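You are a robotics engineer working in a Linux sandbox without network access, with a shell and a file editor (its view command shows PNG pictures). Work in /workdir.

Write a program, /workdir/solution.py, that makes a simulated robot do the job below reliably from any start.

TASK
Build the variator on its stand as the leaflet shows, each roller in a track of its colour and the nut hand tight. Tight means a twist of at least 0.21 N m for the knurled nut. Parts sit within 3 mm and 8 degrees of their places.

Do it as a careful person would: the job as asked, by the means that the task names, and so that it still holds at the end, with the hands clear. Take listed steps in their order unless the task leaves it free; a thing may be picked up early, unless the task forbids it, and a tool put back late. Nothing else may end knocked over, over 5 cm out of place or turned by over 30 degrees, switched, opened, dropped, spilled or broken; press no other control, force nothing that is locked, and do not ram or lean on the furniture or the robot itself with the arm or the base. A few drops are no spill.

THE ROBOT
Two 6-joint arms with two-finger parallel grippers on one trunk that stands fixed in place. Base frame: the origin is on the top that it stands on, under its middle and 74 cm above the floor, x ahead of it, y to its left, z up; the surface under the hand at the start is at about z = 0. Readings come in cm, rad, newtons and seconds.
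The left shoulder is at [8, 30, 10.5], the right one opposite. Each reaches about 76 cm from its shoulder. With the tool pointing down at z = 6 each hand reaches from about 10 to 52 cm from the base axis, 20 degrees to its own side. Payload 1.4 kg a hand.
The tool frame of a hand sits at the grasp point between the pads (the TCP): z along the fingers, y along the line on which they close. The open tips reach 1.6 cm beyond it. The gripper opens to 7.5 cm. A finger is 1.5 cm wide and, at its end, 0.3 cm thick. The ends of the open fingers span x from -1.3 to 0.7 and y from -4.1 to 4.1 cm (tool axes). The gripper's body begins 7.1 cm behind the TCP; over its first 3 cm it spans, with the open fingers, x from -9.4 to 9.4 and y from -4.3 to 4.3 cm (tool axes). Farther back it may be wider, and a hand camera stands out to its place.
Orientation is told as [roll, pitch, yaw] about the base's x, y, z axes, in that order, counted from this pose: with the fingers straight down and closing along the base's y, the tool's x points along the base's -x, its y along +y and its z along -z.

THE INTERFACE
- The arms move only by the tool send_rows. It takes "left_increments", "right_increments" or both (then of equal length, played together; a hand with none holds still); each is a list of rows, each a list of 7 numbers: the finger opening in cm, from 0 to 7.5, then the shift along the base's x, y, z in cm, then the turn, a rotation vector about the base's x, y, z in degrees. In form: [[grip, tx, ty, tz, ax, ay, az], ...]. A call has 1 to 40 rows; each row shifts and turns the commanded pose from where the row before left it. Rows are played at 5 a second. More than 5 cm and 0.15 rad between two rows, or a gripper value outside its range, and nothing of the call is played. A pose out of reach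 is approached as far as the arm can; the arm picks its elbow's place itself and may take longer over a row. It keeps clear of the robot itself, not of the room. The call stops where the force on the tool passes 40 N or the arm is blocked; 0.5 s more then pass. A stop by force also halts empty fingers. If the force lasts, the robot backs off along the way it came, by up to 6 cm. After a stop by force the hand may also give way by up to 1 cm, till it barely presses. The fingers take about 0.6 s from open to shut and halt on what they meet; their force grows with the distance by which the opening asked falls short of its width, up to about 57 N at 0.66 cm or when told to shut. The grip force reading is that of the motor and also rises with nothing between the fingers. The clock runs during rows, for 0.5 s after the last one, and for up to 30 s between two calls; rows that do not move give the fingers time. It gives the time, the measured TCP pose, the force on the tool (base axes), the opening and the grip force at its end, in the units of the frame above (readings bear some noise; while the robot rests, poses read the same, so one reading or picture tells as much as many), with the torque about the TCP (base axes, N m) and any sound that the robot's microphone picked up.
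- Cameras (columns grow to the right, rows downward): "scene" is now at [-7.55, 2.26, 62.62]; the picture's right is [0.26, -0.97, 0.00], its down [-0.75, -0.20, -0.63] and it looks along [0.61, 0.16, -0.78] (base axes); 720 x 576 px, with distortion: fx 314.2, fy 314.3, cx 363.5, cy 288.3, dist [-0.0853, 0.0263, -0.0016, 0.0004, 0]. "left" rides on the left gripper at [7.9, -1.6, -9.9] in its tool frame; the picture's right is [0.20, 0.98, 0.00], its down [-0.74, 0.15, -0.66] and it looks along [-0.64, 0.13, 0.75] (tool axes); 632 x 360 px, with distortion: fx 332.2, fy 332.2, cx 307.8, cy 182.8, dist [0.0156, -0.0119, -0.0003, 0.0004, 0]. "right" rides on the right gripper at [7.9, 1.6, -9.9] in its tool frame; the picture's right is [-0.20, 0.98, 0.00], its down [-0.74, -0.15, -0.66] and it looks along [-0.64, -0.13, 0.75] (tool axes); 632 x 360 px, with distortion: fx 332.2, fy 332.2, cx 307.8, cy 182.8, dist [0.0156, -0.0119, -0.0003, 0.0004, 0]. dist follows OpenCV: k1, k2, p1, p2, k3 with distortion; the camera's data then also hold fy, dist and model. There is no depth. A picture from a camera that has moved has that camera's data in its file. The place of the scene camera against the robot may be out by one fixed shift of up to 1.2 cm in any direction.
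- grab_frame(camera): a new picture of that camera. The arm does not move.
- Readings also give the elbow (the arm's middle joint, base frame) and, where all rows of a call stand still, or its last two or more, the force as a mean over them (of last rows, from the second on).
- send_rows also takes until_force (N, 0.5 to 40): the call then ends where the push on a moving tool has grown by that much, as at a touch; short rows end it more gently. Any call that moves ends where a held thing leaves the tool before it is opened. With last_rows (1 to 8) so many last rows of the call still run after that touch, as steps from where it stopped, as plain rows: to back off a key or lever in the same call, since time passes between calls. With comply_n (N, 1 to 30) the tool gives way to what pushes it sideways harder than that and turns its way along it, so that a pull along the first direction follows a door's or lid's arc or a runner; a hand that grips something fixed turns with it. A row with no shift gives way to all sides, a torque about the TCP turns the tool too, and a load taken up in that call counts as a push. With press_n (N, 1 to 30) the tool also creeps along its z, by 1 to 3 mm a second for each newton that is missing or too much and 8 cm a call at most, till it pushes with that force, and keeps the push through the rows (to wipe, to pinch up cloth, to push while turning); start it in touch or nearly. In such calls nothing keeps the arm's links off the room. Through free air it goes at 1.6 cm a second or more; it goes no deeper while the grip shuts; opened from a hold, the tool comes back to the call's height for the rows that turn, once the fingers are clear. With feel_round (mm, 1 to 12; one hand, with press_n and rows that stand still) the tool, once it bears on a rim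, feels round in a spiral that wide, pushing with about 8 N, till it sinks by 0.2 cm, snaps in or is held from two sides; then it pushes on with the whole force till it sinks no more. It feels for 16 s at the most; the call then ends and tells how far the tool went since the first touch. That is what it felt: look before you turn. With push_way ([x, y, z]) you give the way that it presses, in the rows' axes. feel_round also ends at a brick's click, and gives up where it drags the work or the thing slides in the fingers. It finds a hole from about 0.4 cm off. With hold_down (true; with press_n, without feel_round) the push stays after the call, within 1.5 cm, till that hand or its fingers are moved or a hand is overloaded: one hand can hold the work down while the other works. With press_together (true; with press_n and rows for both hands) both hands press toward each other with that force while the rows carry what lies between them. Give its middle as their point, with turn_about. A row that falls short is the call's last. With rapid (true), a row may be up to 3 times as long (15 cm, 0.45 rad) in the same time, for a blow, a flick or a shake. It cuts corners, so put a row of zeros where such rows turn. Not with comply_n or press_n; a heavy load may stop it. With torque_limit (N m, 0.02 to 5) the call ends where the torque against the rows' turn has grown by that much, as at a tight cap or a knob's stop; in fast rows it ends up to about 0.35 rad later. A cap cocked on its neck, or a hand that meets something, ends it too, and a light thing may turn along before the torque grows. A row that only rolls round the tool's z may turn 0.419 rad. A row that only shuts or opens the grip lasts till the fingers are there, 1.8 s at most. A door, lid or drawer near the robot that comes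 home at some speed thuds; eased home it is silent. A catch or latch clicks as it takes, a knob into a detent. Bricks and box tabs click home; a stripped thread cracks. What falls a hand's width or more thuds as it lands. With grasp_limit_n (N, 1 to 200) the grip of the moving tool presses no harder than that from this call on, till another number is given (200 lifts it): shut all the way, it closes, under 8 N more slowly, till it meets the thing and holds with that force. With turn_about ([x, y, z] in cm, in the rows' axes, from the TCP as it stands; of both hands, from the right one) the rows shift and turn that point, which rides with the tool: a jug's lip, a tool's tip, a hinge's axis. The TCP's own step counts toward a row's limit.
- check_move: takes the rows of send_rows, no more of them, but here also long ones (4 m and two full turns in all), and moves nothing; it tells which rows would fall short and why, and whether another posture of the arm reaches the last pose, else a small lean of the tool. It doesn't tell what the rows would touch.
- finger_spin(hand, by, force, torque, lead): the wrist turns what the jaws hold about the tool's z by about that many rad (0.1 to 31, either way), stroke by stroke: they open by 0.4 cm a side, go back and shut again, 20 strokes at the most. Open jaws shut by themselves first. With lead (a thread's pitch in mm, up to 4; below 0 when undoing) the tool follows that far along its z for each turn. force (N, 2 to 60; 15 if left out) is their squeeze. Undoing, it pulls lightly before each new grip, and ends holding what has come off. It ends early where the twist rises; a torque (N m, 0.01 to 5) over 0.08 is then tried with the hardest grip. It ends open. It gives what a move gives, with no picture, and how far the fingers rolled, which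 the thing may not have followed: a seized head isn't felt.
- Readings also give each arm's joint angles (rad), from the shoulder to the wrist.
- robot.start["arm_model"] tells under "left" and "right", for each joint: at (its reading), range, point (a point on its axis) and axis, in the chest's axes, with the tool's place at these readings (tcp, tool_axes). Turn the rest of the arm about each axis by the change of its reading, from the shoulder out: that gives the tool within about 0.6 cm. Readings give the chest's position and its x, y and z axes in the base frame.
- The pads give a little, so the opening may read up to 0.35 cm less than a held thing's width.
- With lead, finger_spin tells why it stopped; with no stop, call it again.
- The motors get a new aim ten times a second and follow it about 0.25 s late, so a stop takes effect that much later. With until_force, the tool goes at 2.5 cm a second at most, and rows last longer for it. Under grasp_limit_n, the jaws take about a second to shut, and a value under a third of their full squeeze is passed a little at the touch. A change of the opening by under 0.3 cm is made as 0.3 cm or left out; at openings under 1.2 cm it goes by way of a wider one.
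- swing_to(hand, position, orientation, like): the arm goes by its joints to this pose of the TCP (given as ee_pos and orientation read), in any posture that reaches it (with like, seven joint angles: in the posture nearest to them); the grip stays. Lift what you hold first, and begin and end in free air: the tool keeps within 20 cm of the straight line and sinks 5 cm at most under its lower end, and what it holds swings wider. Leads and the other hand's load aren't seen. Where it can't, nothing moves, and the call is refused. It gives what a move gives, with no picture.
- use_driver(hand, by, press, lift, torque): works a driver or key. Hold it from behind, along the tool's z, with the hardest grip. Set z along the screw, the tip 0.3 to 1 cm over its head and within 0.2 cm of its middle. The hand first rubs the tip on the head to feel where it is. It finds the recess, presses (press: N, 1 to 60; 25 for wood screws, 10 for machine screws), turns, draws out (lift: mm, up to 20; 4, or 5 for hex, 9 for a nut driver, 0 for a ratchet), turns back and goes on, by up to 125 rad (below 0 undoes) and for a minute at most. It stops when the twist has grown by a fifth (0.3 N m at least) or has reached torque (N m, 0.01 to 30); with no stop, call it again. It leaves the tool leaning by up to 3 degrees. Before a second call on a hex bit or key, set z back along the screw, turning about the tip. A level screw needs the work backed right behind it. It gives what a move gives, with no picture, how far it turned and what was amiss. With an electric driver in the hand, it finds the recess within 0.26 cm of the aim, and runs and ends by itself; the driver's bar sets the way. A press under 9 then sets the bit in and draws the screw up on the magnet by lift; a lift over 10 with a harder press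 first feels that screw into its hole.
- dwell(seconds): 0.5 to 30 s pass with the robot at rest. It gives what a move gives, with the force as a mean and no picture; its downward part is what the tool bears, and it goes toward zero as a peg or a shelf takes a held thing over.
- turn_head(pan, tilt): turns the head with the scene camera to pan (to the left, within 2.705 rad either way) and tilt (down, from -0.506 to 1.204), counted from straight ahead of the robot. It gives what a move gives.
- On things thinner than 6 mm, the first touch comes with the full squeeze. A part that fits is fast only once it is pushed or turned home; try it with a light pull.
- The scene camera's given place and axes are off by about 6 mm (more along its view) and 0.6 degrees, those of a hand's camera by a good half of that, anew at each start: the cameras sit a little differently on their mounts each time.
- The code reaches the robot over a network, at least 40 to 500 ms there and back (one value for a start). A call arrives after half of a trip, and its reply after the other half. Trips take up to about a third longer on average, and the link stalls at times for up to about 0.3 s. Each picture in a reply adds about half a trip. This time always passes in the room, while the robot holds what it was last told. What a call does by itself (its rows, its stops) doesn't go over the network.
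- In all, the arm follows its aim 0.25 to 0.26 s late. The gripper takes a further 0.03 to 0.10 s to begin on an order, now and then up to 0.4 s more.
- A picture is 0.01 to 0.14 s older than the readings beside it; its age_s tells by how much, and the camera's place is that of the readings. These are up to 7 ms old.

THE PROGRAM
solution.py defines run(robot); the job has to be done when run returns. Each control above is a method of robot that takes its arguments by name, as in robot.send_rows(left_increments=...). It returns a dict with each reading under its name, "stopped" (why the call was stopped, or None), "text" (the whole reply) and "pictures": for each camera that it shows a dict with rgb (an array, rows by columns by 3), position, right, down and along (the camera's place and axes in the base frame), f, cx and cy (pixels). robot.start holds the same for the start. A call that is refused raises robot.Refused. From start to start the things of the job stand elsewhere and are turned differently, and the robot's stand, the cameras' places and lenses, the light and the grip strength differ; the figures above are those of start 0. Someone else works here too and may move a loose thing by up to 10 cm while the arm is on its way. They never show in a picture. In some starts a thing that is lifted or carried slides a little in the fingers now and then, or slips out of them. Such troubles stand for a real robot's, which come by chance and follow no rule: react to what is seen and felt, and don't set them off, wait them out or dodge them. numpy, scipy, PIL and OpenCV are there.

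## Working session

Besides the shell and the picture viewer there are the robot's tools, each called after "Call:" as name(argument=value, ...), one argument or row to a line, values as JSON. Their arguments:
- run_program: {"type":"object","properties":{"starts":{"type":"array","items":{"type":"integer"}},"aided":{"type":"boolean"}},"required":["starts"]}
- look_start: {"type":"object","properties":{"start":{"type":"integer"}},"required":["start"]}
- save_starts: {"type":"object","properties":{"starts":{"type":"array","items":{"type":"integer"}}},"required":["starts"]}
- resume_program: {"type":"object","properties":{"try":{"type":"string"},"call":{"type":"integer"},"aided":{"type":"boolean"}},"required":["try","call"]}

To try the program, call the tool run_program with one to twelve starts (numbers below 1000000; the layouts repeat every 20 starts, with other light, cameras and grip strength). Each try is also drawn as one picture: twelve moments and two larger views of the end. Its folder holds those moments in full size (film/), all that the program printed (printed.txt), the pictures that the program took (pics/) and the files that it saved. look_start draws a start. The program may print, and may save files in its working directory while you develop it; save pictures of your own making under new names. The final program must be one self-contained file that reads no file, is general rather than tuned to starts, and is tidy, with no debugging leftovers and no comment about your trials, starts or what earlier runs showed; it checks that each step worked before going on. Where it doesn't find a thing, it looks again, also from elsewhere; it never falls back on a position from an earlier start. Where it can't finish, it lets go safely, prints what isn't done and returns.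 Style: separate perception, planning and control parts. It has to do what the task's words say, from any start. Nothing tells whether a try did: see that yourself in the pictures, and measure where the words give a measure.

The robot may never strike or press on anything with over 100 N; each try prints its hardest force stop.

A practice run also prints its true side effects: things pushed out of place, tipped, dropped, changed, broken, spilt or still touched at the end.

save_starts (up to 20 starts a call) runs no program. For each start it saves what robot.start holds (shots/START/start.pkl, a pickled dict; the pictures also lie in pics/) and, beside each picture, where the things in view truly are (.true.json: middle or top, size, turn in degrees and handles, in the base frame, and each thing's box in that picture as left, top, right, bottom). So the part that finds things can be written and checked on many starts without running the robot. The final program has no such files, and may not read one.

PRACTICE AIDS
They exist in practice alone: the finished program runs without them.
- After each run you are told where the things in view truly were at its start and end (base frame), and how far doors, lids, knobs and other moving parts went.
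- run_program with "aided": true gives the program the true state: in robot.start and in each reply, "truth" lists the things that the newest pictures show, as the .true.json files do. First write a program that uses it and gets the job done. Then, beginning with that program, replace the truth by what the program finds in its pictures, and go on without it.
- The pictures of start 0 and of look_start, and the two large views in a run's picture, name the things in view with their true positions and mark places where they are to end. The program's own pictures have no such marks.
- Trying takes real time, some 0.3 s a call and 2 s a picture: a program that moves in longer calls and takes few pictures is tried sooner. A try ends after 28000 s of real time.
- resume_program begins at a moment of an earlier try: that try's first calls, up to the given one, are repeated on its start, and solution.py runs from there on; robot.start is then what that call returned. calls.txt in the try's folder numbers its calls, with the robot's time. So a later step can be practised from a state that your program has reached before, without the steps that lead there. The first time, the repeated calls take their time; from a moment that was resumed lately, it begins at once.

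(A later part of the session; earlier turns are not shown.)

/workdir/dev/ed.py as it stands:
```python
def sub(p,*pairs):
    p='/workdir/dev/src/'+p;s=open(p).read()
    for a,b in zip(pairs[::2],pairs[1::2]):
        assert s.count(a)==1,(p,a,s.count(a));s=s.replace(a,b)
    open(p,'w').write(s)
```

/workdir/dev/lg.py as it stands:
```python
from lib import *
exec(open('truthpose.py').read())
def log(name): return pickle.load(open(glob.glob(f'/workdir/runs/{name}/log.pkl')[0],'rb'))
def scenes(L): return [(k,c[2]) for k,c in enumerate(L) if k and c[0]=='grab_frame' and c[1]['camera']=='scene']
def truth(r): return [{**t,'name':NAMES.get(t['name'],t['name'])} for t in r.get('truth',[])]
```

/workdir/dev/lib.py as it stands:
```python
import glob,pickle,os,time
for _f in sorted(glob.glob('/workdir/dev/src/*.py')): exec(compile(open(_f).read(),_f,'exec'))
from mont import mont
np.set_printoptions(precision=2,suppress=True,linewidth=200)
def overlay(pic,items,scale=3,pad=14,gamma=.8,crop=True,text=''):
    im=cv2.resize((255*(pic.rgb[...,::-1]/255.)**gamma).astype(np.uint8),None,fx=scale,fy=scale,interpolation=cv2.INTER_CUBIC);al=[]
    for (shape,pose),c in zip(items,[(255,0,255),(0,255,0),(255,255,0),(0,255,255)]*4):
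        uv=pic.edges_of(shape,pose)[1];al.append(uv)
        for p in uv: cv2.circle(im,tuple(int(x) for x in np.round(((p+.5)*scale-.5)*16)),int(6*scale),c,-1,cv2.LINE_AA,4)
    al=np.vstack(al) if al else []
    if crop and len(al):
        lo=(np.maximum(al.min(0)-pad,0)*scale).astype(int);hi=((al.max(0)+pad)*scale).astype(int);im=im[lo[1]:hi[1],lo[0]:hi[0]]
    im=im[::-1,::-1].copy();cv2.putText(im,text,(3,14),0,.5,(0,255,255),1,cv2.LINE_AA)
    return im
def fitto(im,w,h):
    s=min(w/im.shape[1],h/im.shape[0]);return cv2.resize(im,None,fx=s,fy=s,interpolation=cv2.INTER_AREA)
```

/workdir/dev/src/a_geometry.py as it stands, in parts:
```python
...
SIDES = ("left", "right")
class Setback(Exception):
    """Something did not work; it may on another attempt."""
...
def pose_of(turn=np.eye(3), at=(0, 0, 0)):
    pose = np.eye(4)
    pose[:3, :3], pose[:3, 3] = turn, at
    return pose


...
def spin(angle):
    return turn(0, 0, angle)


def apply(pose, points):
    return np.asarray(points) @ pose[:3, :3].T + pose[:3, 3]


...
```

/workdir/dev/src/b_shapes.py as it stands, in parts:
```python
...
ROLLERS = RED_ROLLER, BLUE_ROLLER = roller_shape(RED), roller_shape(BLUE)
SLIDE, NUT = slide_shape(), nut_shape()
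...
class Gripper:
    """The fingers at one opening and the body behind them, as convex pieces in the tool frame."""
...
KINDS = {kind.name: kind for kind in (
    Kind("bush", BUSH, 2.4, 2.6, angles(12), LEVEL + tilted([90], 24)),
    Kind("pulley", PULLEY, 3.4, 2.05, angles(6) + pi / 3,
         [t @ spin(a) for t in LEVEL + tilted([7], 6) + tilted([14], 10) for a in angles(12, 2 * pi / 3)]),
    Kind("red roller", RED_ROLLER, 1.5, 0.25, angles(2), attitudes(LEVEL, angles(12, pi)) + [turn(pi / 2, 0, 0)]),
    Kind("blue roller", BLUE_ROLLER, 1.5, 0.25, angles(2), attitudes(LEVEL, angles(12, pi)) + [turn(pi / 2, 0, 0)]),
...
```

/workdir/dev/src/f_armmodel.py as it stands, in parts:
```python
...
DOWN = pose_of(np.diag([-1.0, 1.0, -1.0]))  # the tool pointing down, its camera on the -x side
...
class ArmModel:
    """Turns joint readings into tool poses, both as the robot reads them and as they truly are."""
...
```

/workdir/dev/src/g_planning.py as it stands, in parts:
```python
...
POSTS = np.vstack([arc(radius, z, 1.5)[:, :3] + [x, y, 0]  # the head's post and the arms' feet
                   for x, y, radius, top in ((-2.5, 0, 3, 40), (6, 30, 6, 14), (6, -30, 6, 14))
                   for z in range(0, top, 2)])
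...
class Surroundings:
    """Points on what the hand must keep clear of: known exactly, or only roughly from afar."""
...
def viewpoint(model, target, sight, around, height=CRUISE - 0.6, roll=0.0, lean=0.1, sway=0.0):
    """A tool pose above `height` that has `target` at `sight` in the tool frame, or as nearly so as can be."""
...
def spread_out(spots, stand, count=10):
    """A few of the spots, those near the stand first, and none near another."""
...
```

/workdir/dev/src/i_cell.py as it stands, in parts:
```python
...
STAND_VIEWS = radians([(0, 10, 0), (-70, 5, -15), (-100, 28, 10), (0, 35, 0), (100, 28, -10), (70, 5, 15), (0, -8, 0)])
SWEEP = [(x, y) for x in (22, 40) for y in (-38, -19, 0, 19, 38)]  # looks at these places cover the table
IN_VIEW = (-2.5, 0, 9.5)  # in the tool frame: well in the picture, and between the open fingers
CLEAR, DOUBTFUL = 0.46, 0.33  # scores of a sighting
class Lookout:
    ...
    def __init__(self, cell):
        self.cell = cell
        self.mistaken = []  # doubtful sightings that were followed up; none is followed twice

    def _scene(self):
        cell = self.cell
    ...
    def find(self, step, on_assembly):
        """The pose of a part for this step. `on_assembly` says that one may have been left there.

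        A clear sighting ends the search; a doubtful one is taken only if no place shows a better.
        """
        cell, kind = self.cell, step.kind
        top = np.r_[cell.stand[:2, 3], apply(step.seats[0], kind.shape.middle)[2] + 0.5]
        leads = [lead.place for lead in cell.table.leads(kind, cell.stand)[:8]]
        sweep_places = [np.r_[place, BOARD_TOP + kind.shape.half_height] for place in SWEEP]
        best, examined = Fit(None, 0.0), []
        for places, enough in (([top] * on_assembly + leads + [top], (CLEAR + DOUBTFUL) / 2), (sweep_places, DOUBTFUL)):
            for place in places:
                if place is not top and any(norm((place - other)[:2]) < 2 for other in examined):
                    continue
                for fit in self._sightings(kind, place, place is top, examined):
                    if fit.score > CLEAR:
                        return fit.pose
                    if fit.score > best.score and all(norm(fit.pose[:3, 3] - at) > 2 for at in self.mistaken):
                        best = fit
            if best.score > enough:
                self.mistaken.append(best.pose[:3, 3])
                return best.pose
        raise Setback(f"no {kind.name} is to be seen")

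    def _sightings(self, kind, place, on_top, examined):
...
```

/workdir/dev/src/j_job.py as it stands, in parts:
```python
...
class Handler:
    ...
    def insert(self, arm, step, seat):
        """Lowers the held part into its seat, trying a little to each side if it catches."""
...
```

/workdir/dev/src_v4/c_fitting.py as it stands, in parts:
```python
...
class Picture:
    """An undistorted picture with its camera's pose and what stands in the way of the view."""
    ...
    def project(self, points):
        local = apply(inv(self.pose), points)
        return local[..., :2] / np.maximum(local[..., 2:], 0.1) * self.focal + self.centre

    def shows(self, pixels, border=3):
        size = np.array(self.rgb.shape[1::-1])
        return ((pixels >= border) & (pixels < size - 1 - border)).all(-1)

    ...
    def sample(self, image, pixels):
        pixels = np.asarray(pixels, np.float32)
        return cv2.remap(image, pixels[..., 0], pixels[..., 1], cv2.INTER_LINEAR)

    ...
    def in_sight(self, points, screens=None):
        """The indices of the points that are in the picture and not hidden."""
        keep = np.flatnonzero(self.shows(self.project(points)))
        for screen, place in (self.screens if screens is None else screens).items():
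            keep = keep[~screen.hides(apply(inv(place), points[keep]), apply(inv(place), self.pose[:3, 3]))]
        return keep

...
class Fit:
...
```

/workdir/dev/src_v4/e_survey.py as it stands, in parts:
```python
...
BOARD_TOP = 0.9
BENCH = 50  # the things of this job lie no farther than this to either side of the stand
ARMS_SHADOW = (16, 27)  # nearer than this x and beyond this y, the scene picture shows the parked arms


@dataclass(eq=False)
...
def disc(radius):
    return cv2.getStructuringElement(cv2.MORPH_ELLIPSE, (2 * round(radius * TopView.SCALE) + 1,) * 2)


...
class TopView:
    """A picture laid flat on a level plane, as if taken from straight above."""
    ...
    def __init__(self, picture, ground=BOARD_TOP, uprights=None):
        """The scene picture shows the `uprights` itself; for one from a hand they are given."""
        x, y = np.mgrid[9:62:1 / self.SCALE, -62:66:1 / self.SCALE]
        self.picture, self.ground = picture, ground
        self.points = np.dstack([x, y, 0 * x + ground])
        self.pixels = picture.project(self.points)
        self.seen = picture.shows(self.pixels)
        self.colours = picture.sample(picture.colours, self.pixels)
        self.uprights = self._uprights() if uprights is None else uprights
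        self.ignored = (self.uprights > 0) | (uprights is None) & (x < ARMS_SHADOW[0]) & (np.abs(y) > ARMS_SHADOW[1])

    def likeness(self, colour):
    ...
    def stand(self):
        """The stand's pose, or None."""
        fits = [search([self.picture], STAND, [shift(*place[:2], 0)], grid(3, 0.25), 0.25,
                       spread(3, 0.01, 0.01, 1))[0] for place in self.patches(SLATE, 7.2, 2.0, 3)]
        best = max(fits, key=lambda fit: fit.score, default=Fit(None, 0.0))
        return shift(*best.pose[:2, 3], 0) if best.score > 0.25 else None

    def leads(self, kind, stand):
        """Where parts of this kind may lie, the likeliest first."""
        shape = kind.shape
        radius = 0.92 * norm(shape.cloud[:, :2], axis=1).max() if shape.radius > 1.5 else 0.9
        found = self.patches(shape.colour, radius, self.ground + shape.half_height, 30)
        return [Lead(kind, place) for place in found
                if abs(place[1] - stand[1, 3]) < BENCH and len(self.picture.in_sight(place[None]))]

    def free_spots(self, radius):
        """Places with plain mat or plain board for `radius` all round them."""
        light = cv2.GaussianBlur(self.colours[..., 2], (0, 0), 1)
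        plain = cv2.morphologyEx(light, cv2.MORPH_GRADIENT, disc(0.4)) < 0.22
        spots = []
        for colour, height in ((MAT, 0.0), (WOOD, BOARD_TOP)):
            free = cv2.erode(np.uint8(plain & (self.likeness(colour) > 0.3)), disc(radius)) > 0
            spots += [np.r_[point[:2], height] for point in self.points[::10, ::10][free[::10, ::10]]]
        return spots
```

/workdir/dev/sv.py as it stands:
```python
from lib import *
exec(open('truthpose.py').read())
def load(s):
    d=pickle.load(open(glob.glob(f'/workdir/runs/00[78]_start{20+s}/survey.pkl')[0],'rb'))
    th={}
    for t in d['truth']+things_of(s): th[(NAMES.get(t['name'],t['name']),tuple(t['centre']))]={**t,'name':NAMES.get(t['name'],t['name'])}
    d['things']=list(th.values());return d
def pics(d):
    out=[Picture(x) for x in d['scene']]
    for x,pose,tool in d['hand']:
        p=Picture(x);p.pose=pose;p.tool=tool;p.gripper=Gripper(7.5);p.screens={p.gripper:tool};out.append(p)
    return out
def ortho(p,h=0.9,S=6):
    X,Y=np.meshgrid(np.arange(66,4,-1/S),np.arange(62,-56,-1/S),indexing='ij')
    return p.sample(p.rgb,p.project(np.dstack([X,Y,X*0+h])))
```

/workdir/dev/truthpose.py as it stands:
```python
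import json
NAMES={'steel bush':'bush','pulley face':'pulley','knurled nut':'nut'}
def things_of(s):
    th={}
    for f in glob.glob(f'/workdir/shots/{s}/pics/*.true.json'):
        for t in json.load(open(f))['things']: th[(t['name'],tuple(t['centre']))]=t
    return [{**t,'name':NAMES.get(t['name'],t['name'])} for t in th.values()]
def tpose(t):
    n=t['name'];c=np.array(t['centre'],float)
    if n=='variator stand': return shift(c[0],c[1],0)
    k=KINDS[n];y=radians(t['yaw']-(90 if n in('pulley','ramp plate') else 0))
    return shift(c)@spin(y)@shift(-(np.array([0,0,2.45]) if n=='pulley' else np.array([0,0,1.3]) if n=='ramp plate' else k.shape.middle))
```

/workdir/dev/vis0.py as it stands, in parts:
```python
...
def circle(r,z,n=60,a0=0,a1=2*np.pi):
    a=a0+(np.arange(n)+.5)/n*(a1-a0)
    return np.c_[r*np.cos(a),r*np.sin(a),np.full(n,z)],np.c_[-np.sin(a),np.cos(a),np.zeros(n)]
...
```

View /workdir/tmp/m.png

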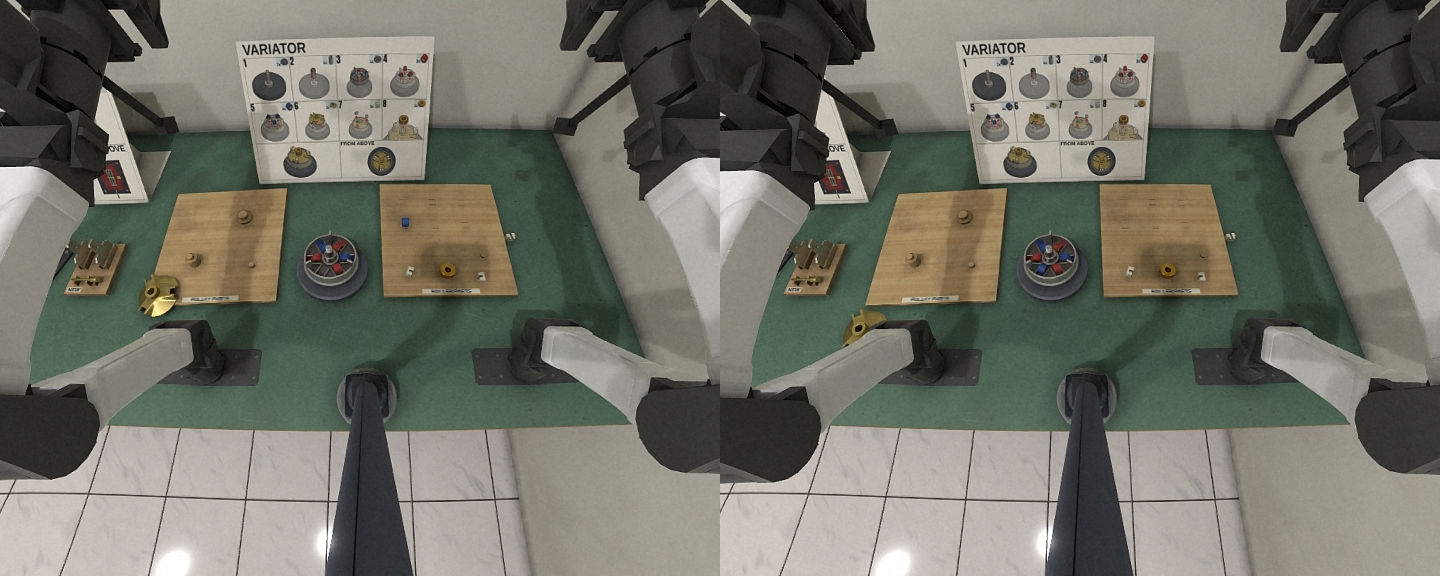

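```bash
cd /workdir/dev; export OMP_NUM_THREADS=1; cat > w6.py <<'E'
from lg import *
import sys
note=lambda *a,**k:None
L=log('018_start52');M={k:ArmModel(L[0],k) for k in SIDES};print(M['left'].limits.T)
def rp(r,s): return pose_of(Rotation.from_euler('xyz',r[s+'_orientation']).as_matrix(),r[s+'_ee_pos'])@DOWN
A=Surroundings(np.zeros((0,3)),POSTS)
X,Y=np.mgrid[58:-2:-1.,62:-62:-1.];P=np.c_[X.ravel(),Y.ravel(),0*X.ravel()+1.5];cov=np.zeros(len(P));cov2=np.zeros(len(P))
S=eval(sys.argv[1])
for p in S:
    t=np.r_[p,1.7];done=False
    for s in sorted(SIDES,key=lambda s:norm(t-M[s].base)):
        for roll in (-45,45,0,-90,90):
            T=viewpoint(M[s],t,IN_VIEW,A,roll=radians(roll))
            if T is not None and not done:
                pic=Picture(L[0]['pictures'][s]);pic.pose=T@inv(rp(L[0],s))@pic.pose;pic.screens={Gripper(7.5):T}
                k=pic.in_sight(P);k=k[pic.shows(pic.project(P[k]),25)];k=k[norm(P[k]-t,axis=1)<13];cov[k]+=1;done=True
                print(p,s[0],roll,end='; ')
    if not done: print(p,'NONE',end='; ')
im=np.uint8(np.clip(cov.reshape(X.shape)*90,0,255));im=cv2.cvtColor(cv2.resize(im,None,fx=8,fy=8,interpolation=0),cv2.COLOR_GRAY2BGR)
f=lambda x,y:(int((62-y)*8),int((58-x)*8))
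for y in (30,-30): cv2.circle(im,f(6,y),80,(0,0,255),2)
for p in S: cv2.circle(im,f(*p),4,(0,255,0),-1)
cv2.imwrite('/workdir/tmp/m.png',im)
E
python w6.py "[(x,s*y) for x,y in [(22,9),(22,25),(22,40),(22,52),(38,9),(38,26),(38,43),(9,44),(9,54),(11,16),(12,5)] for s in (1,-1)]"
```

```text
[[-2.58 -1.54  0.45 -1.54  0.03 -2.06]
 [ 1.35  2.06  3.05  1.54  3.11  2.06]]
(22, 9) l -45; (22, -9) r -45; (22, 25) l -45; (22, -25) r -45; (22, 40) l -45; (22, -40) r -45; (22, 52) l -45; (22, -52) r -45; (38, 9) l -45; (38, -9) r -45; (38, 26) l -45; (38, -26) r -45; (38, 43) l -45; (38, -43) r -45; (9, 44) l -45; (9, -44) r -45; (9, 54) l -45; (9, -54) r -45; (11, 16) l -45; (11, -16) r -45; (12, 5) l 45; (12, -5) r -45; 
```

View /workdir/tmp/m.png

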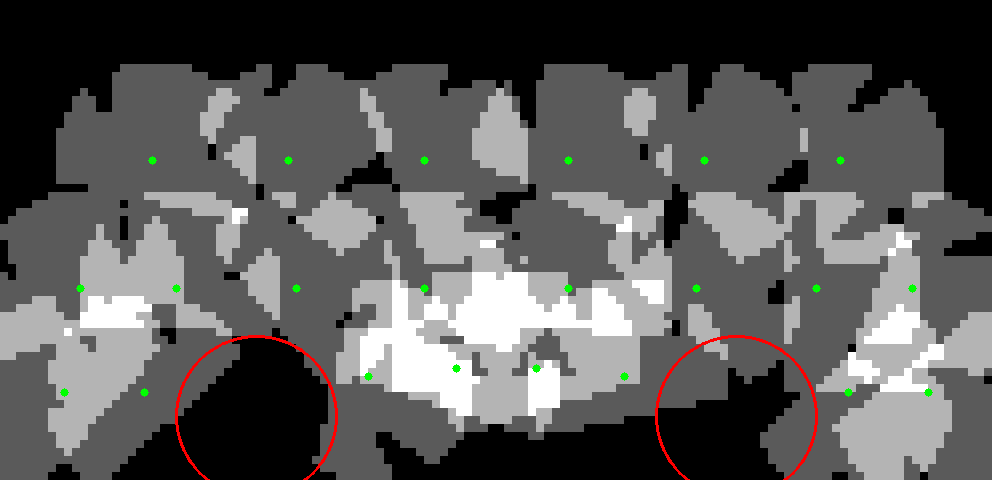

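```bash
cd /workdir/dev; export OMP_NUM_THREADS=1; cat > /tmp/e5.py <<'E'
import sys;sys.path.insert(0,'/workdir/dev')
from ed import sub
sub('e_survey.py','''np.mgrid[9:62:1''','''np.mgrid[1:62:1''',
'''ARMS_SHADOW = (16, 27)  # nearer than this x and beyond this y, the scene picture shows the parked arms
''','''ARMS_SHADOW = (16, 27)  # nearer than this x and beyond this y, the scene picture shows the parked arms
FEET = 9  # and nearer than this x their feet
''','''        self.ignored = (self.uprights > 0) | (uprights is None) & (x < ARMS_SHADOW[0]) & (np.abs(y) > ARMS_SHADOW[1])
''','''        robot = (x < FEET) | (x < ARMS_SHADOW[0]) & (np.abs(y) > ARMS_SHADOW[1])
        self.ignored = (self.uprights > 0) | robot & (uprights is None)
''','''cv2.MORPH_GRADIENT, disc(0.4)) < 0.22
''','''cv2.MORPH_GRADIENT, disc(0.4)) < 0.22
        plain &= ~self.ignored
''','''BENCH = 50 ''','''BENCH = 56 ''')
sub('i_cell.py','''SWEEP = [(x, y) for x in (22, 40) for y in (-38, -19, 0, 19, 38)]  # looks at these places cover the table
''','''SWEEP = np.array([(x, side * y, BOARD_TOP + 1)  # looks at these places cover the table
                  for x, y in ((11, 11), (9, 44), (22, 9), (20, 26), (21, 41), (20, 52), (36, 9), (36, 26), (36, 43))
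                  for side in (1, -1)])
''','''        self.mistaken = []  # doubtful sightings that were followed up; none is followed twice
''','''        self.mistaken = []  # doubtful sightings that were followed up; none is followed twice
        self.last_found, self.misses = np.zeros(3), 0
''','''        A clear sighting ends the search; a doubtful one is taken only if no place shows a better.
        """
        cell, kind = self.cell, step.kind
''','''        What the scene picture suggests is looked at first, then the whole table, from where the last find was.
        """
        cell, kind = self.cell, step.kind
''','''        sweep_places = [np.r_[place, BOARD_TOP + kind.shape.half_height] for place in SWEEP]
        best, examined = Fit(None, 0.0), []
        for places, enough in (([top] * on_assembly + leads + [top], (CLEAR + DOUBTFUL) / 2), (sweep_places, DOUBTFUL)):
''','''        places = SWEEP + apply(spin(2.4 * self.misses), [4.0 * bool(self.misses), 0, kind.shape.half_height - 1])
        pose = self._search(kind, top, [top] * on_assembly + leads + [top],
                            sorted(places, key=lambda place: norm(place - self.last_found)))
        if pose is None:
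            self.misses += 1
            raise Setback(f"no {kind.name} is to be seen")
        self.last_found = pose[:3, 3]
        return pose

    def _search(self, kind, top, likely, others):
        """A clear sighting ends the search; a doubtful one is taken only if no place shows a better."""
        best, examined = Fit(None, 0.0), []
        for places, enough in ((likely, (CLEAR + DOUBTFUL) / 2), (others, DOUBTFUL)):
''','''                return best.pose
        raise Setback(f"no {kind.name} is to be seen")
''','''                return best.pose
        return None
''')
sub('i_cell.py','''(x, side * y, BOARD_TOP + 1)''','''(x, side * y, BOARD_TOP)''','''kind.shape.half_height - 1])''','''kind.shape.half_height])''')
E
python /tmp/e5.py; python build.py; cat > w7.py <<'E'
from sv import *
note=lambda *a,**k:None
for s in range(20):
    d=load(s);T=d['things'];v=TopView(Picture(d['scene'][0]));S=v.stand();off=S[:3,3]-tpose([t for t in T if t['name']=='variator stand'][0])[:3,3];o=[]
    for n,k in KINDS.items():
        P=np.array([l.place for l in v.leads(k,S)])
        for t in T:
            if t['name']==n:
                D=norm((P-off-t['centre'])[:,:2],axis=1) if len(P) else np.array([99]);i=int(np.argmax(D<2.5)) if D.min()<2.5 else -1
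                if i<0 or i>=(3 if k.shape in (*ROLLERS,SLIDE) else 1): o.append(f"{n[:5]}{t['centre'][:2]}:{i}")
    print(s,int(v.uprights.sum()/25),len(spread_out(v.free_spots(7.7),S)),*o)
E
python w7.py
```

```text
2104 lines
0 1239 6 slide[16.4, -6.8]:3
1 860 7 slide[33.1, -36.7]:3
2 993 5 bush[21.0, 28.2]:3
3 1234 7
4 894 4
5 1342 7 slide[29.0, -12.5]:3
6 894 5
7 1038 4 slide[24.4, -11.9]:5
8 752 10 bush[22.1, 14.7]:1 slide[21.3, -20.5]:4
9 984 5 slide[25.2, -12.9]:3
10 872 5 pulle[41.7, 27.8]:-1 slide[30.9, -12.4]:3
11 1138 10 bush[16.5, 12.5]:3 slide[38.4, -33.9]:4
12 926 6 bush[25.3, 27.8]:1
13 851 9 slide[30.6, -14.4]:3
14 717 10
15 710 4 slide[20.3, -17.3]:6
16 1213 10 slide[17.2, -28.5]:3
17 1018 6 slide[21.8, -19.6]:9
18 882 5 slide[25.6, -13.8]:5
19 761 10 slide[28.2, -18.4]:3
```

```bash
cd /workdir/dev; export OMP_NUM_THREADS=1; cat > w8.py <<'E'
from sv import *
note=lambda *a,**k:None
d=load(10);T=d['things'];v=TopView(Picture(d['scene'][0]));S=v.stand();off=S[:3,3]-tpose([t for t in T if t['name']=='variator stand'][0])[:3,3]
print([(l.place-off).round(1) for l in v.leads(KINDS['pulley'],S)],[t for t in T if t['name']=='pulley'])
im=v.picture.sample(v.picture.rgb,v.pixels)[::-1,::-1,::-1].copy();im[v.ignored[::-1,::-1]]//=2
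cv2.imwrite('/workdir/tmp/m.png',cv2.resize(im,None,fx=1.5,fy=1.5))
E
python w8.py
```

```text
[array([43.9, 29.2,  2.8]), array([35.4,  6. ,  2.8]), array([41. , 43.3,  2.8]), array([ 42.9, -42.8,   2.8]), array([ 18.2, -19.6,   2.8])] [{'name': 'pulley', 'centre': [41.7, 27.8, 3.9], 'size': [11.2, 11.2, 4.9], 'yaw': -89.0, 'tilt': 0, 'foot_top_z': [1.4, 6.3], 'box': [169, -3, 363, 185]}]
```

Call:
run_program(
  starts=[52,41,45,46,48,50,57,58,59,53,47,51],
  aided=true,
)

```text
start 52: the program ran to its end; ended at 1535 s after 660 calls; force stops 0; side effects: none; picture: runs/019_start52/film.png
truly, at the start (base frame, cm): variator stand middle [26.7, 7.1, 4.6], turned -96.0 degrees; steel bush middle [25.3, 27.8, 2.9], turned -171.0 degrees; pulley face middle [41.1, 28.7, 3.9], turned -88.0 degrees; ramp plate middle [20.6, 44.1, 1.9], turned 4.0 degrees; red roller middle [45.5, -9.0, 1.9], turned 0.0 degrees; blue roller middle [38.5, -9.0, 1.9], turned 0.0 degrees; red roller middle [45.5, -16.0, 1.9], turned 0.0 degrees; blue roller middle [38.5, -16.0, 1.9], turned 0.0 degrees; red roller middle [45.5, -23.0, 1.9], turned 0.0 degrees; blue roller middle [38.5, -23.0, 1.9], turned 0.0 degrees; slide piece middle [35.2, -33.0, 0.6], turned 11.0 degrees; slide piece middle [25.5, -9.1, 1.7], turned -115.0 degrees; slide piece middle [24.1, -23.9, 1.7], turned 96.0 degrees; knurled nut middle [25.7, -17.0, 1.7], turned 104.0 degrees; pulley parts board middle [34.4, 32.9, 1.8], turned -88.0 degrees; roller parts board middle [36.0, -17.5, 0.8], turned -90.0 degrees
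truly, at the end (base frame, cm): variator stand middle [26.7, 7.1, 4.6], turned -96.0 degrees; pulley face middle [26.7, 7.2, 5.5], turned -149.0 degrees; ramp plate middle [26.7, 7.1, 7.0], turned -150.0 degrees; slide piece middle [24.6, 10.7, 7.4], turned 121.0 degrees; slide piece middle [24.7, 3.6, 7.4], turned -120.0 degrees; slide piece middle [30.9, 7.2, 7.4], turned 1.0 degrees; knurled nut middle [26.7, 7.1, 9.0], turned 135.0 degrees; pulley parts board middle [34.4, 32.9, 1.8], turned -88.0 degrees; roller parts board middle [36.0, -17.5, 0.8], turned -90.0 degrees
The variator is built.
real 2908 cpu 296 calls 661

start 41: the program ran to its end; ended at 1339 s after 550 calls; force stops 0; side effects: none; picture: runs/019_start41/film.png
truly, at the start (base frame, cm): variator stand middle [27.6, -7.2, 4.6], turned -88.0 degrees; steel bush middle [22.4, 12.9, 2.9], turned -138.0 degrees; pulley face middle [43.6, 5.7, 3.5], turned -88.0 degrees; ramp plate middle [25.2, 30.1, 2.0], turned -39.0 degrees; red roller middle [45.5, -24.0, 1.9], turned 0.0 degrees; blue roller middle [38.5, -24.0, 1.9], turned 0.0 degrees; red roller middle [45.5, -31.0, 1.9], turned 0.0 degrees; blue roller middle [38.5, -31.0, 1.9], turned 0.0 degrees; red roller middle [45.5, -38.0, 1.9], turned 0.0 degrees; blue roller middle [38.5, -38.0, 1.9], turned 0.0 degrees; slide piece middle [33.1, -36.7, 1.7], turned 52.0 degrees; slide piece middle [27.8, -28.9, 1.7], turned 46.0 degrees; slide piece middle [27.4, -35.0, 1.7], turned 165.0 degrees; knurled nut middle [30.3, -42.5, 1.7], turned 64.0 degrees; roller parts board middle [36.0, -32.5, 0.8], turned -90.0 degrees; pulley parts board middle [36.0, 16.5, 1.8], turned -90.0 degrees
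truly, at the end (base frame, cm): variator stand middle [27.6, -7.2, 4.6], turned -88.0 degrees; pulley face middle [27.5, -7.2, 5.5], turned -109.0 degrees; ramp plate middle [27.6, -7.2, 7.0], turned -110.0 degrees; blue roller middle [24.9, -7.7, 5.2], turned 11.0 degrees; red roller middle [25.6, -5.1, 5.2], turned 131.0 degrees; slide piece middle [30.7, -4.4, 7.4], turned 41.0 degrees; slide piece middle [23.7, -5.8, 7.4], turned 161.0 degrees; slide piece middle [28.3, -11.2, 7.4], turned -79.0 degrees; knurled nut middle [27.6, -7.2, 9.0], turned -158.0 degrees; roller parts board middle [36.0, -32.5, 0.8], turned -90.0 degrees; new brake pad middle [30.0, 43.5, 4.4], turned -90.0 degrees; pulley parts board middle [36.0, 16.5, 1.8], turned -90.0 degrees; new brake pad middle [30.0, 48.5, 4.4], turned -90.0 degrees; variator leaflet middle [61.5, -8.0, 13.3], turned -90.0 degrees
The variator is built.
real 2625 cpu 274 calls 551

start 45: the program ran to its end; ended at 1922 s after 621 calls; force stops 0; side effects: none; picture: runs/019_start45/film.png
truly, at the start (base frame, cm): variator stand middle [22.5, 11.5, 4.6], turned -87.0 degrees; steel bush middle [19.0, 28.0, 2.9], turned 105.0 degrees; pulley face middle [38.7, 10.0, 2.5], turned 95.0 degrees; ramp plate middle [20.7, 46.2, 2.2], turned -170.0 degrees; red roller middle [40.5, -4.0, 1.9], turned 0.0 degrees; blue roller middle [33.5, -4.0, 1.9], turned 0.0 degrees; red roller middle [40.5, -11.0, 1.9], turned 0.0 degrees; blue roller middle [33.5, -11.0, 1.9], turned 0.0 degrees; red roller middle [40.5, -18.0, 1.9], turned 0.0 degrees; blue roller middle [33.5, -18.0, 1.9], turned 0.0 degrees; slide piece middle [29.0, -12.5, 1.7], turned -2.0 degrees; slide piece middle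 [24.7, -3.2, 1.7], turned 45.0 degrees; slide piece middle [21.9, -14.2, 1.7], turned -132.0 degrees; knurled nut middle [16.0, -13.4, 1.7], turned -90.0 degrees; pulley parts board middle [28.6, 35.4, 1.8], turned -88.0 degrees; variator leaflet middle [57.4, 17.4, 13.3], turned -89.0 degrees
truly, at the end (base frame, cm): variator stand middle [22.5, 11.5, 4.6], turned -87.0 degrees; pulley face middle [22.5, 11.5, 5.5], turned 48.0 degrees; ramp plate middle [22.4, 11.6, 7.0], turned 47.0 degrees; slide piece middle [23.4, 15.6, 7.4], turned 78.0 degrees; slide piece middle [25.5, 8.7, 7.4], turned -43.0 degrees; slide piece middle [18.5, 10.3, 7.4], turned -162.0 degrees; knurled nut middle [22.5, 11.5, 9.0], turned 22.0 degrees; variator leaflet middle [57.4, 17.4, 13.3], turned -89.0 degrees; pulley parts board middle [28.6, 35.4, 1.8], turned -88.0 degrees
Again: the pulley is not where it was.
Again: the left arm stopped: stopped in row 19 (left hand): the held thing left the tool; the commanded pose is now the measured one.
Again: the right arm stopped: stopped in row 6 (right hand): the arm was blocked; the commanded pose is now the measured one.
The variator is built.
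real 3482 cpu 603 calls 622

start 46: the program ran to its end; ended at 1752 s after 618 calls; force stops 0; side effects: none; picture: runs/019_start46/film.png
truly, at the start (base frame, cm): variator stand middle [28.5, 7.0, 4.6], turned -90.0 degrees; steel bush middle [22.3, 25.9, 2.9], turned -123.0 degrees; pulley face middle [39.1, 22.3, 3.5], turned -82.0 degrees; ramp plate middle [20.1, 36.9, 2.0], turned -102.0 degrees; red roller middle [45.5, -9.0, 1.9], turned 0.0 degrees; blue roller middle [38.5, -9.0, 1.9], turned 0.0 degrees; red roller middle [45.5, -16.0, 1.9], turned 0.0 degrees; blue roller middle [38.5, -16.0, 1.9], turned 0.0 degrees; red roller middle [45.5, -23.0, 1.9], turned 0.0 degrees; blue roller middle [38.5, -23.0, 1.9], turned 0.0 degrees; slide piece middle [39.1, -27.1, 1.7], turned -11.0 degrees; slide piece middle [30.3, -34.5, 0.8], turned -136.0 degrees; slide piece middle [18.5, -24.8, 0.6], turned -173.0 degrees; knurled nut middle [23.6, -18.9, 1.7], turned -57.0 degrees; pulley parts board middle [36.0, 31.5, 1.8], turned -90.0 degrees; roller parts board middle [36.0, -17.5, 0.8], turned -90.0 degrees
truly, at the end (base frame, cm): variator stand middle [28.5, 7.0, 4.6], turned -90.0 degrees; pulley face middle [28.5, 7.0, 5.5], turned -71.0 degrees; ramp plate middle [28.5, 7.0, 7.0], turned -72.0 degrees; slide piece middle [29.3, 11.0, 7.4], turned 79.0 degrees; slide piece middle [24.6, 5.6, 7.4], turned -161.0 degrees; slide piece middle [31.6, 4.2, 7.4], turned -41.0 degrees; knurled nut middle [28.5, 7.0, 9.0], turned -67.0 degrees; pulley parts board middle [36.0, 31.5, 1.8], turned -90.0 degrees; variator leaflet middle [62.2, 7.1, 13.3], turned -89.0 degrees; roller parts board middle [36.0, -17.5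, 0.8], turned -90.0 degrees
Again: the blue roller is not where it was.
The variator is built.
real 2983 cpu 304 calls 619

start 48: the program ran to its end; ended at 1516 s after 590 calls; force stops 0; side effects: none; picture: runs/019_start48/film.png
truly, at the start (base frame, cm): variator stand middle [27.4, -4.3, 4.6], turned -91.0 degrees; steel bush middle [22.1, 14.7, 2.9], turned 8.0 degrees; pulley face middle [44.1, -5.8, 2.5], turned -179.0 degrees; ramp plate middle [21.5, 32.9, 2.0], turned -69.0 degrees; red roller middle [45.5, -19.0, 1.9], turned 0.0 degrees; blue roller middle [38.5, -19.0, 1.9], turned 0.0 degrees; red roller middle [45.5, -26.0, 1.9], turned 0.0 degrees; blue roller middle [38.5, -26.0, 1.9], turned 0.0 degrees; red roller middle [45.5, -33.0, 1.9], turned 0.0 degrees; blue roller middle [38.5, -33.0, 1.9], turned 0.0 degrees; slide piece middle [22.1, -16.0, 1.7], turned 25.0 degrees; slide piece middle [21.3, -20.5, 1.7], turned -177.0 degrees; slide piece middle [20.8, -37.7, 1.7], turned -51.0 degrees; knurled nut middle [19.8, -27.3, 1.3], turned -42.0 degrees; roller parts board middle [36.0, -27.5, 0.8], turned -90.0 degrees; pulley parts board middle [36.0, 21.5, 1.8], turned -90.0 degrees
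truly, at the end (base frame, cm): variator stand middle [27.4, -4.3, 4.6], turned -91.0 degrees; pulley face middle [27.3, -4.3, 5.5], turned -162.0 degrees; ramp plate middle [27.4, -4.2, 7.0], turned -43.0 degrees; red roller middle [27.9, -1.6, 5.2], turned 79.0 degrees; slide piece middle [26.1, -0.4, 7.4], turned 108.0 degrees; slide piece middle [24.6, -7.3, 7.4], turned -131.0 degrees; slide piece middle [31.4, -5.1, 7.4], turned -12.0 degrees; knurled nut middle [27.4, -4.3, 9.0], turned 78.0 degrees; roller parts board middle [36.0, -27.5, 0.8], turned -90.0 degrees; pulley parts board middle [36.0, 21.5, 1.8], turned -90.0 degrees
solution.py:1967: RuntimeWarning: invalid value encountered in arccos
  note('plan', kind.name, plan.side, plan.seat, plan.cost, 'lean', np.degrees(np.arccos(-(np.array([pose, plan.goal]) @ plan.grip)[:, 2, 2])), plan.goal[:3, 3], arm.model.solve(np.array([pose, plan.goal]) @ plan.grip)[0].ravel())  # DEBUG
Again: the right arm fell short.
Again: the right arm fell short.
solution.py:1845: RuntimeWarning: invalid value encountered in arccos
  note('  stroke', side, len(stroke), np.degrees(np.arccos(-stroke[0][2, 2])))  # DEBUG
The variator is built.
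real 2786 cpu 316 calls 591

start 50: the program ran to its end; ended at 1739 s after 664 calls; force stops 0; side effects: none; picture: runs/019_start50/film.png
truly, at the start (base frame, cm): variator stand middle [33.6, 7.0, 4.6], turned -94.0 degrees; steel bush middle [26.4, 24.7, 2.9], turned -104.0 degrees; pulley face middle [41.7, 27.8, 3.9], turned -89.0 degrees; ramp plate middle [24.0, 34.2, 2.2], turned -157.0 degrees; red roller middle [45.0, -10.8, 1.9], turned 1.0 degrees; blue roller middle [38.0, -11.0, 1.9], turned 1.0 degrees; red roller middle [45.2, -17.8, 1.9], turned 1.0 degrees; blue roller middle [38.2, -18.0, 1.9], turned 1.0 degrees; red roller middle [45.3, -24.8, 1.9], turned 1.0 degrees; blue roller middle [38.3, -25.0, 1.9], turned 1.0 degrees; slide piece middle [50.5, -28.5, 1.7], turned -100.0 degrees; slide piece middle [30.9, -12.4, 1.7], turned 5.0 degrees; slide piece middle [31.7, -25.0, 1.7], turned -171.0 degrees; knurled nut middle [24.8, -27.6, 1.7], turned -47.0 degrees; pulley parts board middle [35.1, 32.2, 1.8], turned -89.0 degrees; roller parts board middle [35.6, -19.5, 0.8], turned -89.0 degrees
truly, at the end (base frame, cm): variator stand middle [33.6, 7.0, 4.6], turned -94.0 degrees; pulley face middle [33.5, 7.0, 5.5], turned -160.0 degrees; ramp plate middle [33.5, 7.0, 7.0], turned 80.0 degrees; slide piece middle [30.9, 3.8, 7.4], turned -130.0 degrees; slide piece middle [32.2, 10.8, 7.4], turned 110.0 degrees; slide piece middle [37.6, 6.3, 7.4], turned -10.0 degrees; knurled nut middle [33.6, 7.0, 9.0], turned 106.0 degrees; pulley parts board middle [35.1, 32.2, 1.8], turned -89.0 degrees; roller parts board middle [35.6, -19.5, 0.8], turned -89.0 degrees; variator leaflet middle [63.4, 12.2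, 13.3], turned -90.0 degrees
Again: the blue roller is not where it was.
The variator is built.
real 3074 cpu 395 calls 665

start 57: the program ran to its end; ended at 1202 s after 372 calls; force stops 0; side effects: none; picture: runs/019_start57/film.png
truly, at the start (base frame, cm): variator stand middle [26.3, 7.1, 4.6], turned -91.0 degrees; steel bush middle [25.3, 24.0, 2.9], turned 99.0 degrees; pulley face middle [41.9, 27.7, 3.9], turned -88.0 degrees; ramp plate middle [23.6, 40.7, 2.2], turned -171.0 degrees; red roller middle [45.5, -9.0, 1.9], turned 0.0 degrees; blue roller middle [38.5, -9.0, 1.9], turned 0.0 degrees; red roller middle [45.5, -16.0, 1.9], turned 0.0 degrees; blue roller middle [38.5, -16.0, 1.9], turned 0.0 degrees; red roller middle [45.5, -23.0, 1.9], turned 0.0 degrees; blue roller middle [38.5, -23.0, 1.9], turned 0.0 degrees; slide piece middle [41.5, -27.3, 1.7], turned 25.0 degrees; slide piece middle [31.5, -30.3, 1.7], turned 9.0 degrees; slide piece middle [21.8, -19.6, 1.7], turned 14.0 degrees; knurled nut middle [21.3, -28.1, 1.7], turned 144.0 degrees; pulley parts board middle [35.2, 32.0, 1.8], turned -88.0 degrees; roller parts board middle [36.0, -17.5, 0.8], turned -90.0 degrees
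truly, at the end (base frame, cm): variator stand middle [26.3, 7.1, 4.6], turned -91.0 degrees; steel bush middle [26.3, 7.2, 5.0], turned 99.0 degrees; pulley face middle [26.3, 7.2, 5.5], turned -149.0 degrees; ramp plate middle [23.6, 40.7, 2.2], turned -171.0 degrees; red roller middle [26.3, 10.1, 5.2], turned 90.0 degrees; blue roller middle [38.5, -9.0, 1.9], turned 0.0 degrees; red roller middle [60.9, -53.7, 1.0], turned -55.0 degrees; blue roller middle [38.5, -16.0, 1.9], turned 0.0 degrees; red roller middle [23.8, 5.7, 5.2], turned 32.0 degrees; blue roller middle [38.5, -23.0, 1.9], turned 0.0 degrees; slide piece middle [41.5, -27.3, 1.7], turned 25.0 degrees; slide piece middle [31.5, -30.3, 1.7], turned 9.0 degrees; slide piece middle [21.8, -19.6, 1.7], turned 14.0 degrees; knurled nut middle [21.3, -28.1, 1.7], turned 144.0 degrees; pulley parts board middle [35.2, 32.0, 1.8], turned -88.0 degrees; roller parts board middle [36.0, -17.5, 0.8], turned -90.0 degrees
Again: the red roller is not where it was.
Again: no hand can take the red roller as it lies.
Again: the right arm stopped: stopped in row 4 (right hand): the arm was blocked; the commanded pose is now the measured one.
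Again: the right arm stopped: stopped in row 8 (right hand): the arm was blocked; the commanded pose is now the measured one.
Again: no hand can take the red roller as it lies.
Again: the right arm stopped: stopped in row 4 (right hand): the arm was blocked (forearm on something outside); the commanded pose is now the measured one.
Again: the right arm stopped: stopped in row 8 (right hand): the arm was blocked; the commanded pose is now the measured one.
Again: the right arm stopped: stopped in row 4 (right hand): the arm was blocked (forearm on something outside); the commanded pose is now the measured one.
Not done: the red roller could not be fitted. Still to be fitted: 1 x red roller, 3 x blue roller, 1 x ramp plate, 3 x slide piece, 1 x nut.
real 1986 cpu 322 calls 373

start 58: the program ran to its end; ended at 1341 s after 556 calls; force stops 0; side effects: none; picture: runs/019_start58/film.png
truly, at the start (base frame, cm): variator stand middle [32.7, 6.7, 4.6], turned -84.0 degrees; steel bush middle [23.0, 24.2, 2.9], turned 117.0 degrees; pulley face middle [41.4, 27.2, 3.9], turned -92.0 degrees; red roller middle [45.5, -9.0, 1.9], turned 0.0 degrees; blue roller middle [38.5, -9.0, 1.9], turned 0.0 degrees; red roller middle [45.5, -16.0, 1.9], turned 0.0 degrees; blue roller middle [38.5, -16.0, 1.9], turned 0.0 degrees; red roller middle [45.5, -23.0, 1.9], turned 0.0 degrees; blue roller middle [38.5, -23.0, 1.9], turned 0.0 degrees; slide piece middle [41.9, -20.9, 1.7], turned 177.0 degrees; slide piece middle [25.6, -13.8, 1.7], turned 63.0 degrees; slide piece middle [31.4, -23.4, 1.7], turned 9.0 degrees; knurled nut middle [20.7, -25.9, 1.7], turned 25.0 degrees; pulley parts board middle [35.1, 31.9, 1.8], turned -92.0 degrees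; roller parts board middle [36.0, -17.5, 0.8], turned -90.0 degrees; new brake pad middle [30.0, 58.5, 4.4], turned -90.0 degrees
truly, at the end (base frame, cm): variator stand middle [32.7, 6.7, 4.6], turned -85.0 degrees; pulley face middle [32.7, 6.7, 5.5], turned -143.0 degrees; ramp plate middle [32.7, 6.7, 7.0], turned -24.0 degrees; slide piece middle [31.0, 2.9, 7.4], turned -114.0 degrees; slide piece middle [30.3, 10.0, 7.4], turned 126.0 degrees; slide piece middle [36.8, 7.1, 7.4], turned 6.0 degrees; knurled nut middle [32.7, 6.7, 9.0], turned 158.0 degrees; pulley parts board middle [35.1, 31.9, 1.8], turned -92.0 degrees; variator leaflet middle [62.5, 7.5, 13.3], turned -90.0 degrees; roller parts board middle [36.0, -17.5, 0.8], turned -90.0 degrees
The variator is built.
real 2505 cpu 245 calls 557

start 59: the program ran to its end; ended at 1446 s after 580 calls; force stops 0; side effects: none; picture: runs/019_start59/film.png
truly, at the start (base frame, cm): variator stand middle [27.1, -2.7, 4.6], turned -86.0 degrees; steel bush middle [22.7, 13.3, 2.9], turned 73.0 degrees; pulley face middle [43.7, 8.9, 3.4], turned -80.0 degrees; ramp plate middle [33.0, 35.7, 2.0], turned -163.0 degrees; red roller middle [45.1, -20.9, 1.9], turned -5.0 degrees; blue roller middle [38.1, -20.3, 1.9], turned -5.0 degrees; red roller middle [44.4, -27.9, 1.9], turned -5.0 degrees; blue roller middle [37.4, -27.3, 1.9], turned -5.0 degrees; red roller middle [43.7, -34.9, 1.9], turned -5.0 degrees; blue roller middle [36.8, -34.2, 1.9], turned -5.0 degrees; slide piece middle [33.5, -24.6, 1.7], turned -42.0 degrees; slide piece middle [28.2, -18.4, 1.7], turned 124.0 degrees; slide piece middle [22.2, -38.2, 1.7], turned -14.0 degrees; knurled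 nut middle [21.3, -30.1, 1.7], turned -14.0 degrees; roller parts board middle [34.8, -28.5, 0.8], turned -95.0 degrees; pulley parts board middle [36.0, 21.5, 1.8], turned -90.0 degrees
truly, at the end (base frame, cm): variator stand middle [27.1, -2.7, 4.6], turned -86.0 degrees; pulley face middle [27.0, -2.7, 5.5], turned -103.0 degrees; ramp plate middle [27.0, -2.7, 7.0], turned 137.0 degrees; slide piece middle [23.0, -1.8, 7.4], turned 167.0 degrees; slide piece middle [28.2, -6.7, 7.4], turned -73.0 degrees; slide piece middle [29.8, 0.3, 7.4], turned 47.0 degrees; knurled nut middle [27.1, -2.7, 9.0], turned 168.0 degrees; pulley parts board middle [36.0, 21.5, 1.8], turned -90.0 degrees; roller parts board middle [34.8, -28.5, 0.8], turned -95.0 degrees; new brake pad middle [30.0, 48.5, 4.4], turned -90.0 degrees
The variator is built.
real 2660 cpu 257 calls 581

start 53: the program ran to its end; ended at 1427 s after 570 calls; force stops 0; side effects: none; picture: runs/019_start53/film.png
truly, at the start (base frame, cm): variator stand middle [30.1, -2.9, 4.6], turned -91.0 degrees; steel bush middle [23.1, 17.3, 2.9], turned -73.0 degrees; pulley face middle [42.1, 17.5, 3.9], turned -89.0 degrees; ramp plate middle [31.8, 33.8, 2.2], turned 37.0 degrees; red roller middle [45.5, -19.0, 1.9], turned 0.0 degrees; blue roller middle [38.5, -19.0, 1.9], turned 0.0 degrees; red roller middle [45.5, -26.0, 1.9], turned 0.0 degrees; blue roller middle [38.5, -26.0, 1.9], turned 0.0 degrees; red roller middle [45.5, -33.0, 1.9], turned 0.0 degrees; blue roller middle [38.5, -33.0, 1.9], turned 0.0 degrees; slide piece middle [30.6, -14.4, 1.7], turned 149.0 degrees; slide piece middle [25.9, -18.7, 1.7], turned 123.0 degrees; slide piece middle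 [24.6, -30.1, 1.7], turned 39.0 degrees; knurled nut middle [31.6, -33.6, 1.7], turned 92.0 degrees; roller parts board middle [36.0, -27.5, 0.8], turned -90.0 degrees; pulley parts board middle [35.5, 21.8, 1.8], turned -89.0 degrees
truly, at the end (base frame, cm): variator stand middle [30.1, -2.9, 4.6], turned -91.0 degrees; pulley face middle [30.1, -2.9, 5.5], turned -163.0 degrees; ramp plate middle [30.2, -2.9, 7.0], turned -45.0 degrees; slide piece middle [27.3, -5.8, 7.4], turned -134.0 degrees; slide piece middle [29.0, 1.1, 7.4], turned 106.0 degrees; slide piece middle [34.2, -3.9, 7.4], turned -14.0 degrees; knurled nut middle [30.1, -2.9, 9.0], turned -150.0 degrees; roller parts board middle [36.0, -27.5, 0.8], turned -90.0 degrees; pulley parts board middle [35.5, 21.8, 1.8], turned -89.0 degrees; new brake pad middle [30.0, 48.5, 4.4], turned -90.0 degrees
Again: the red roller is not where it was.
The variator is built.
real 2690 cpu 285 calls 571

start 47: the program ran to its end; ended at 1437 s after 606 calls; force stops 0; side effects: none; picture: runs/019_start47/film.png
truly, at the start (base frame, cm): variator stand middle [31.0, 7.0, 4.6], turned -97.0 degrees; steel bush middle [24.3, 24.8, 2.9], turned -105.0 degrees; pulley face middle [42.2, 27.7, 3.9], turned -89.0 degrees; ramp plate middle [20.9, 33.3, 2.2], turned -168.0 degrees; red roller middle [45.5, -9.0, 1.9], turned 0.0 degrees; blue roller middle [38.5, -9.0, 1.9], turned 0.0 degrees; red roller middle [45.5, -16.0, 1.9], turned 0.0 degrees; blue roller middle [38.5, -16.0, 1.9], turned 0.0 degrees; red roller middle [45.5, -23.0, 1.9], turned 0.0 degrees; blue roller middle [38.5, -23.0, 1.9], turned 0.0 degrees; slide piece middle [33.3, -30.7, 1.7], turned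 -15.0 degrees; slide piece middle [24.4, -11.9, 1.7], turned -89.0 degrees; slide piece middle [28.8, -22.9, 1.7], turned 178.0 degrees; knurled nut middle [22.4, -18.1, 1.7], turned -147.0 degrees; pulley parts board middle [35.6, 32.0, 1.8], turned -89.0 degrees; roller parts board middle [36.0, -17.5, 0.8], turned -90.0 degrees
truly, at the end (base frame, cm): variator stand middle [31.0, 7.0, 4.6], turned -97.0 degrees; pulley face middle [31.0, 7.0, 5.5], turned -154.0 degrees; ramp plate middle [31.0, 6.9, 7.0], turned -154.0 degrees; slide piece middle [35.1, 6.7, 7.4], turned -5.0 degrees; slide piece middle [29.2, 10.7, 7.4], turned 116.0 degrees; slide piece middle [28.7, 3.6, 7.4], turned -124.0 degrees; knurled nut middle [31.0, 7.0, 9.0], turned -21.0 degrees; pulley parts board middle [35.6, 32.0, 1.8], turned -89.0 degrees; roller parts board middle [36.0, -17.5, 0.8], turned -90.0 degrees
Again: the red roller is not where it was.
The variator is built.
real 2734 cpu 289 calls 607

start 51: the program ran to its end; ended at 1188 s after 470 calls; force stops 0; side effects: none; picture: runs/019_start51/film.png
truly, at the start (base frame, cm): variator stand middle [21.8, -9.0, 4.6], turned -87.0 degrees; steel bush middle [16.5, 12.5, 2.9], turned 139.0 degrees; pulley face middle [38.0, -2.4, 2.5], turned -177.0 degrees; ramp plate middle [17.6, 24.6, 2.2], turned -83.0 degrees; red roller middle [40.5, -24.0, 1.9], turned 0.0 degrees; blue roller middle [33.5, -24.0, 1.9], turned 0.0 degrees; red roller middle [40.5, -31.0, 1.9], turned 0.0 degrees; blue roller middle [33.5, -31.0, 1.9], turned 0.0 degrees; red roller middle [40.5, -38.0, 1.9], turned 0.0 degrees; blue roller middle [33.5, -38.0, 1.9], turned 0.0 degrees; slide piece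 middle [38.4, -33.9, 1.7], turned -112.0 degrees; slide piece middle [19.7, -28.4, 1.7], turned -73.0 degrees; slide piece middle [26.1, -32.4, 1.7], turned -70.0 degrees; roller parts board middle [31.0, -32.5, 0.8], turned -90.0 degrees; pulley parts board middle [29.3, 16.3, 1.8], turned -89.0 degrees; variator leaflet middle [57.8, -11.1, 13.3], turned -90.0 degrees
truly, at the end (base frame, cm): variator stand middle [26.6, -22.4, 6.6], turned -169.0 degrees; steel bush middle [26.5, -22.4, 6.9], turned -7.0 degrees; pulley face middle [26.4, -22.4, 7.4], turned 120.0 degrees; ramp plate middle [18.8, 28.9, 2.2], turned -85.0 degrees; red roller middle [27.7, -25.0, 7.7], turned 99.0 degrees; blue roller middle [34.2, -23.7, 2.1], turned -1.0 degrees; red roller middle [29.0, -22.3, 7.8], turned -130.0 degrees; blue roller middle [33.6, -31.0, 1.9], turned 0.0 degrees; red roller middle [35.0, -2.7, 1.0], turned 31.0 degrees; blue roller middle [33.6, -38.0, 1.9], turned 0.0 degrees; slide piece middle [38.4, -33.9, 1.7], turned -112.0 degrees; slide piece middle [19.7, -28.6, 1.8], turned -63.0 degrees; slide piece middle [26.1, -32.4, 1.7], turned -70.0 degrees; knurled nut middle [18.1, -40.6, 1.7], turned 40.0 degrees; pulley parts board middle [30.2, 20.1, 1.8], turned -92.0 degrees; new brake pad middle [25.0, 43.5, 4.4], turned -90.0 degrees
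Again: the red roller is not seen in its seat.
Again: the right arm stopped: stopped in row 4 (right hand): the arm was blocked; the commanded pose is now the measured one.
Again: the right arm stopped: stopped in row 5 (right hand): the arm was blocked; the commanded pose is now the measured one.
Again: the right arm stopped: stopped in row 4 (right hand): the arm was blocked; the commanded pose is now the measured one.
Again: the right arm stopped: stopped in row 5 (right hand): the arm was blocked; the commanded pose is now the measured one.
Again: the red roller does not go in.
Again: the assembly is not where it was.
Again: the assembly is not where it was.
Not done: the red roller could not be fitted. Still to be fitted: 3 x red roller, 3 x blue roller, 1 x ramp plate, 3 x slide piece, 1 x nut.
real 2278 cpu 284 calls 471
```

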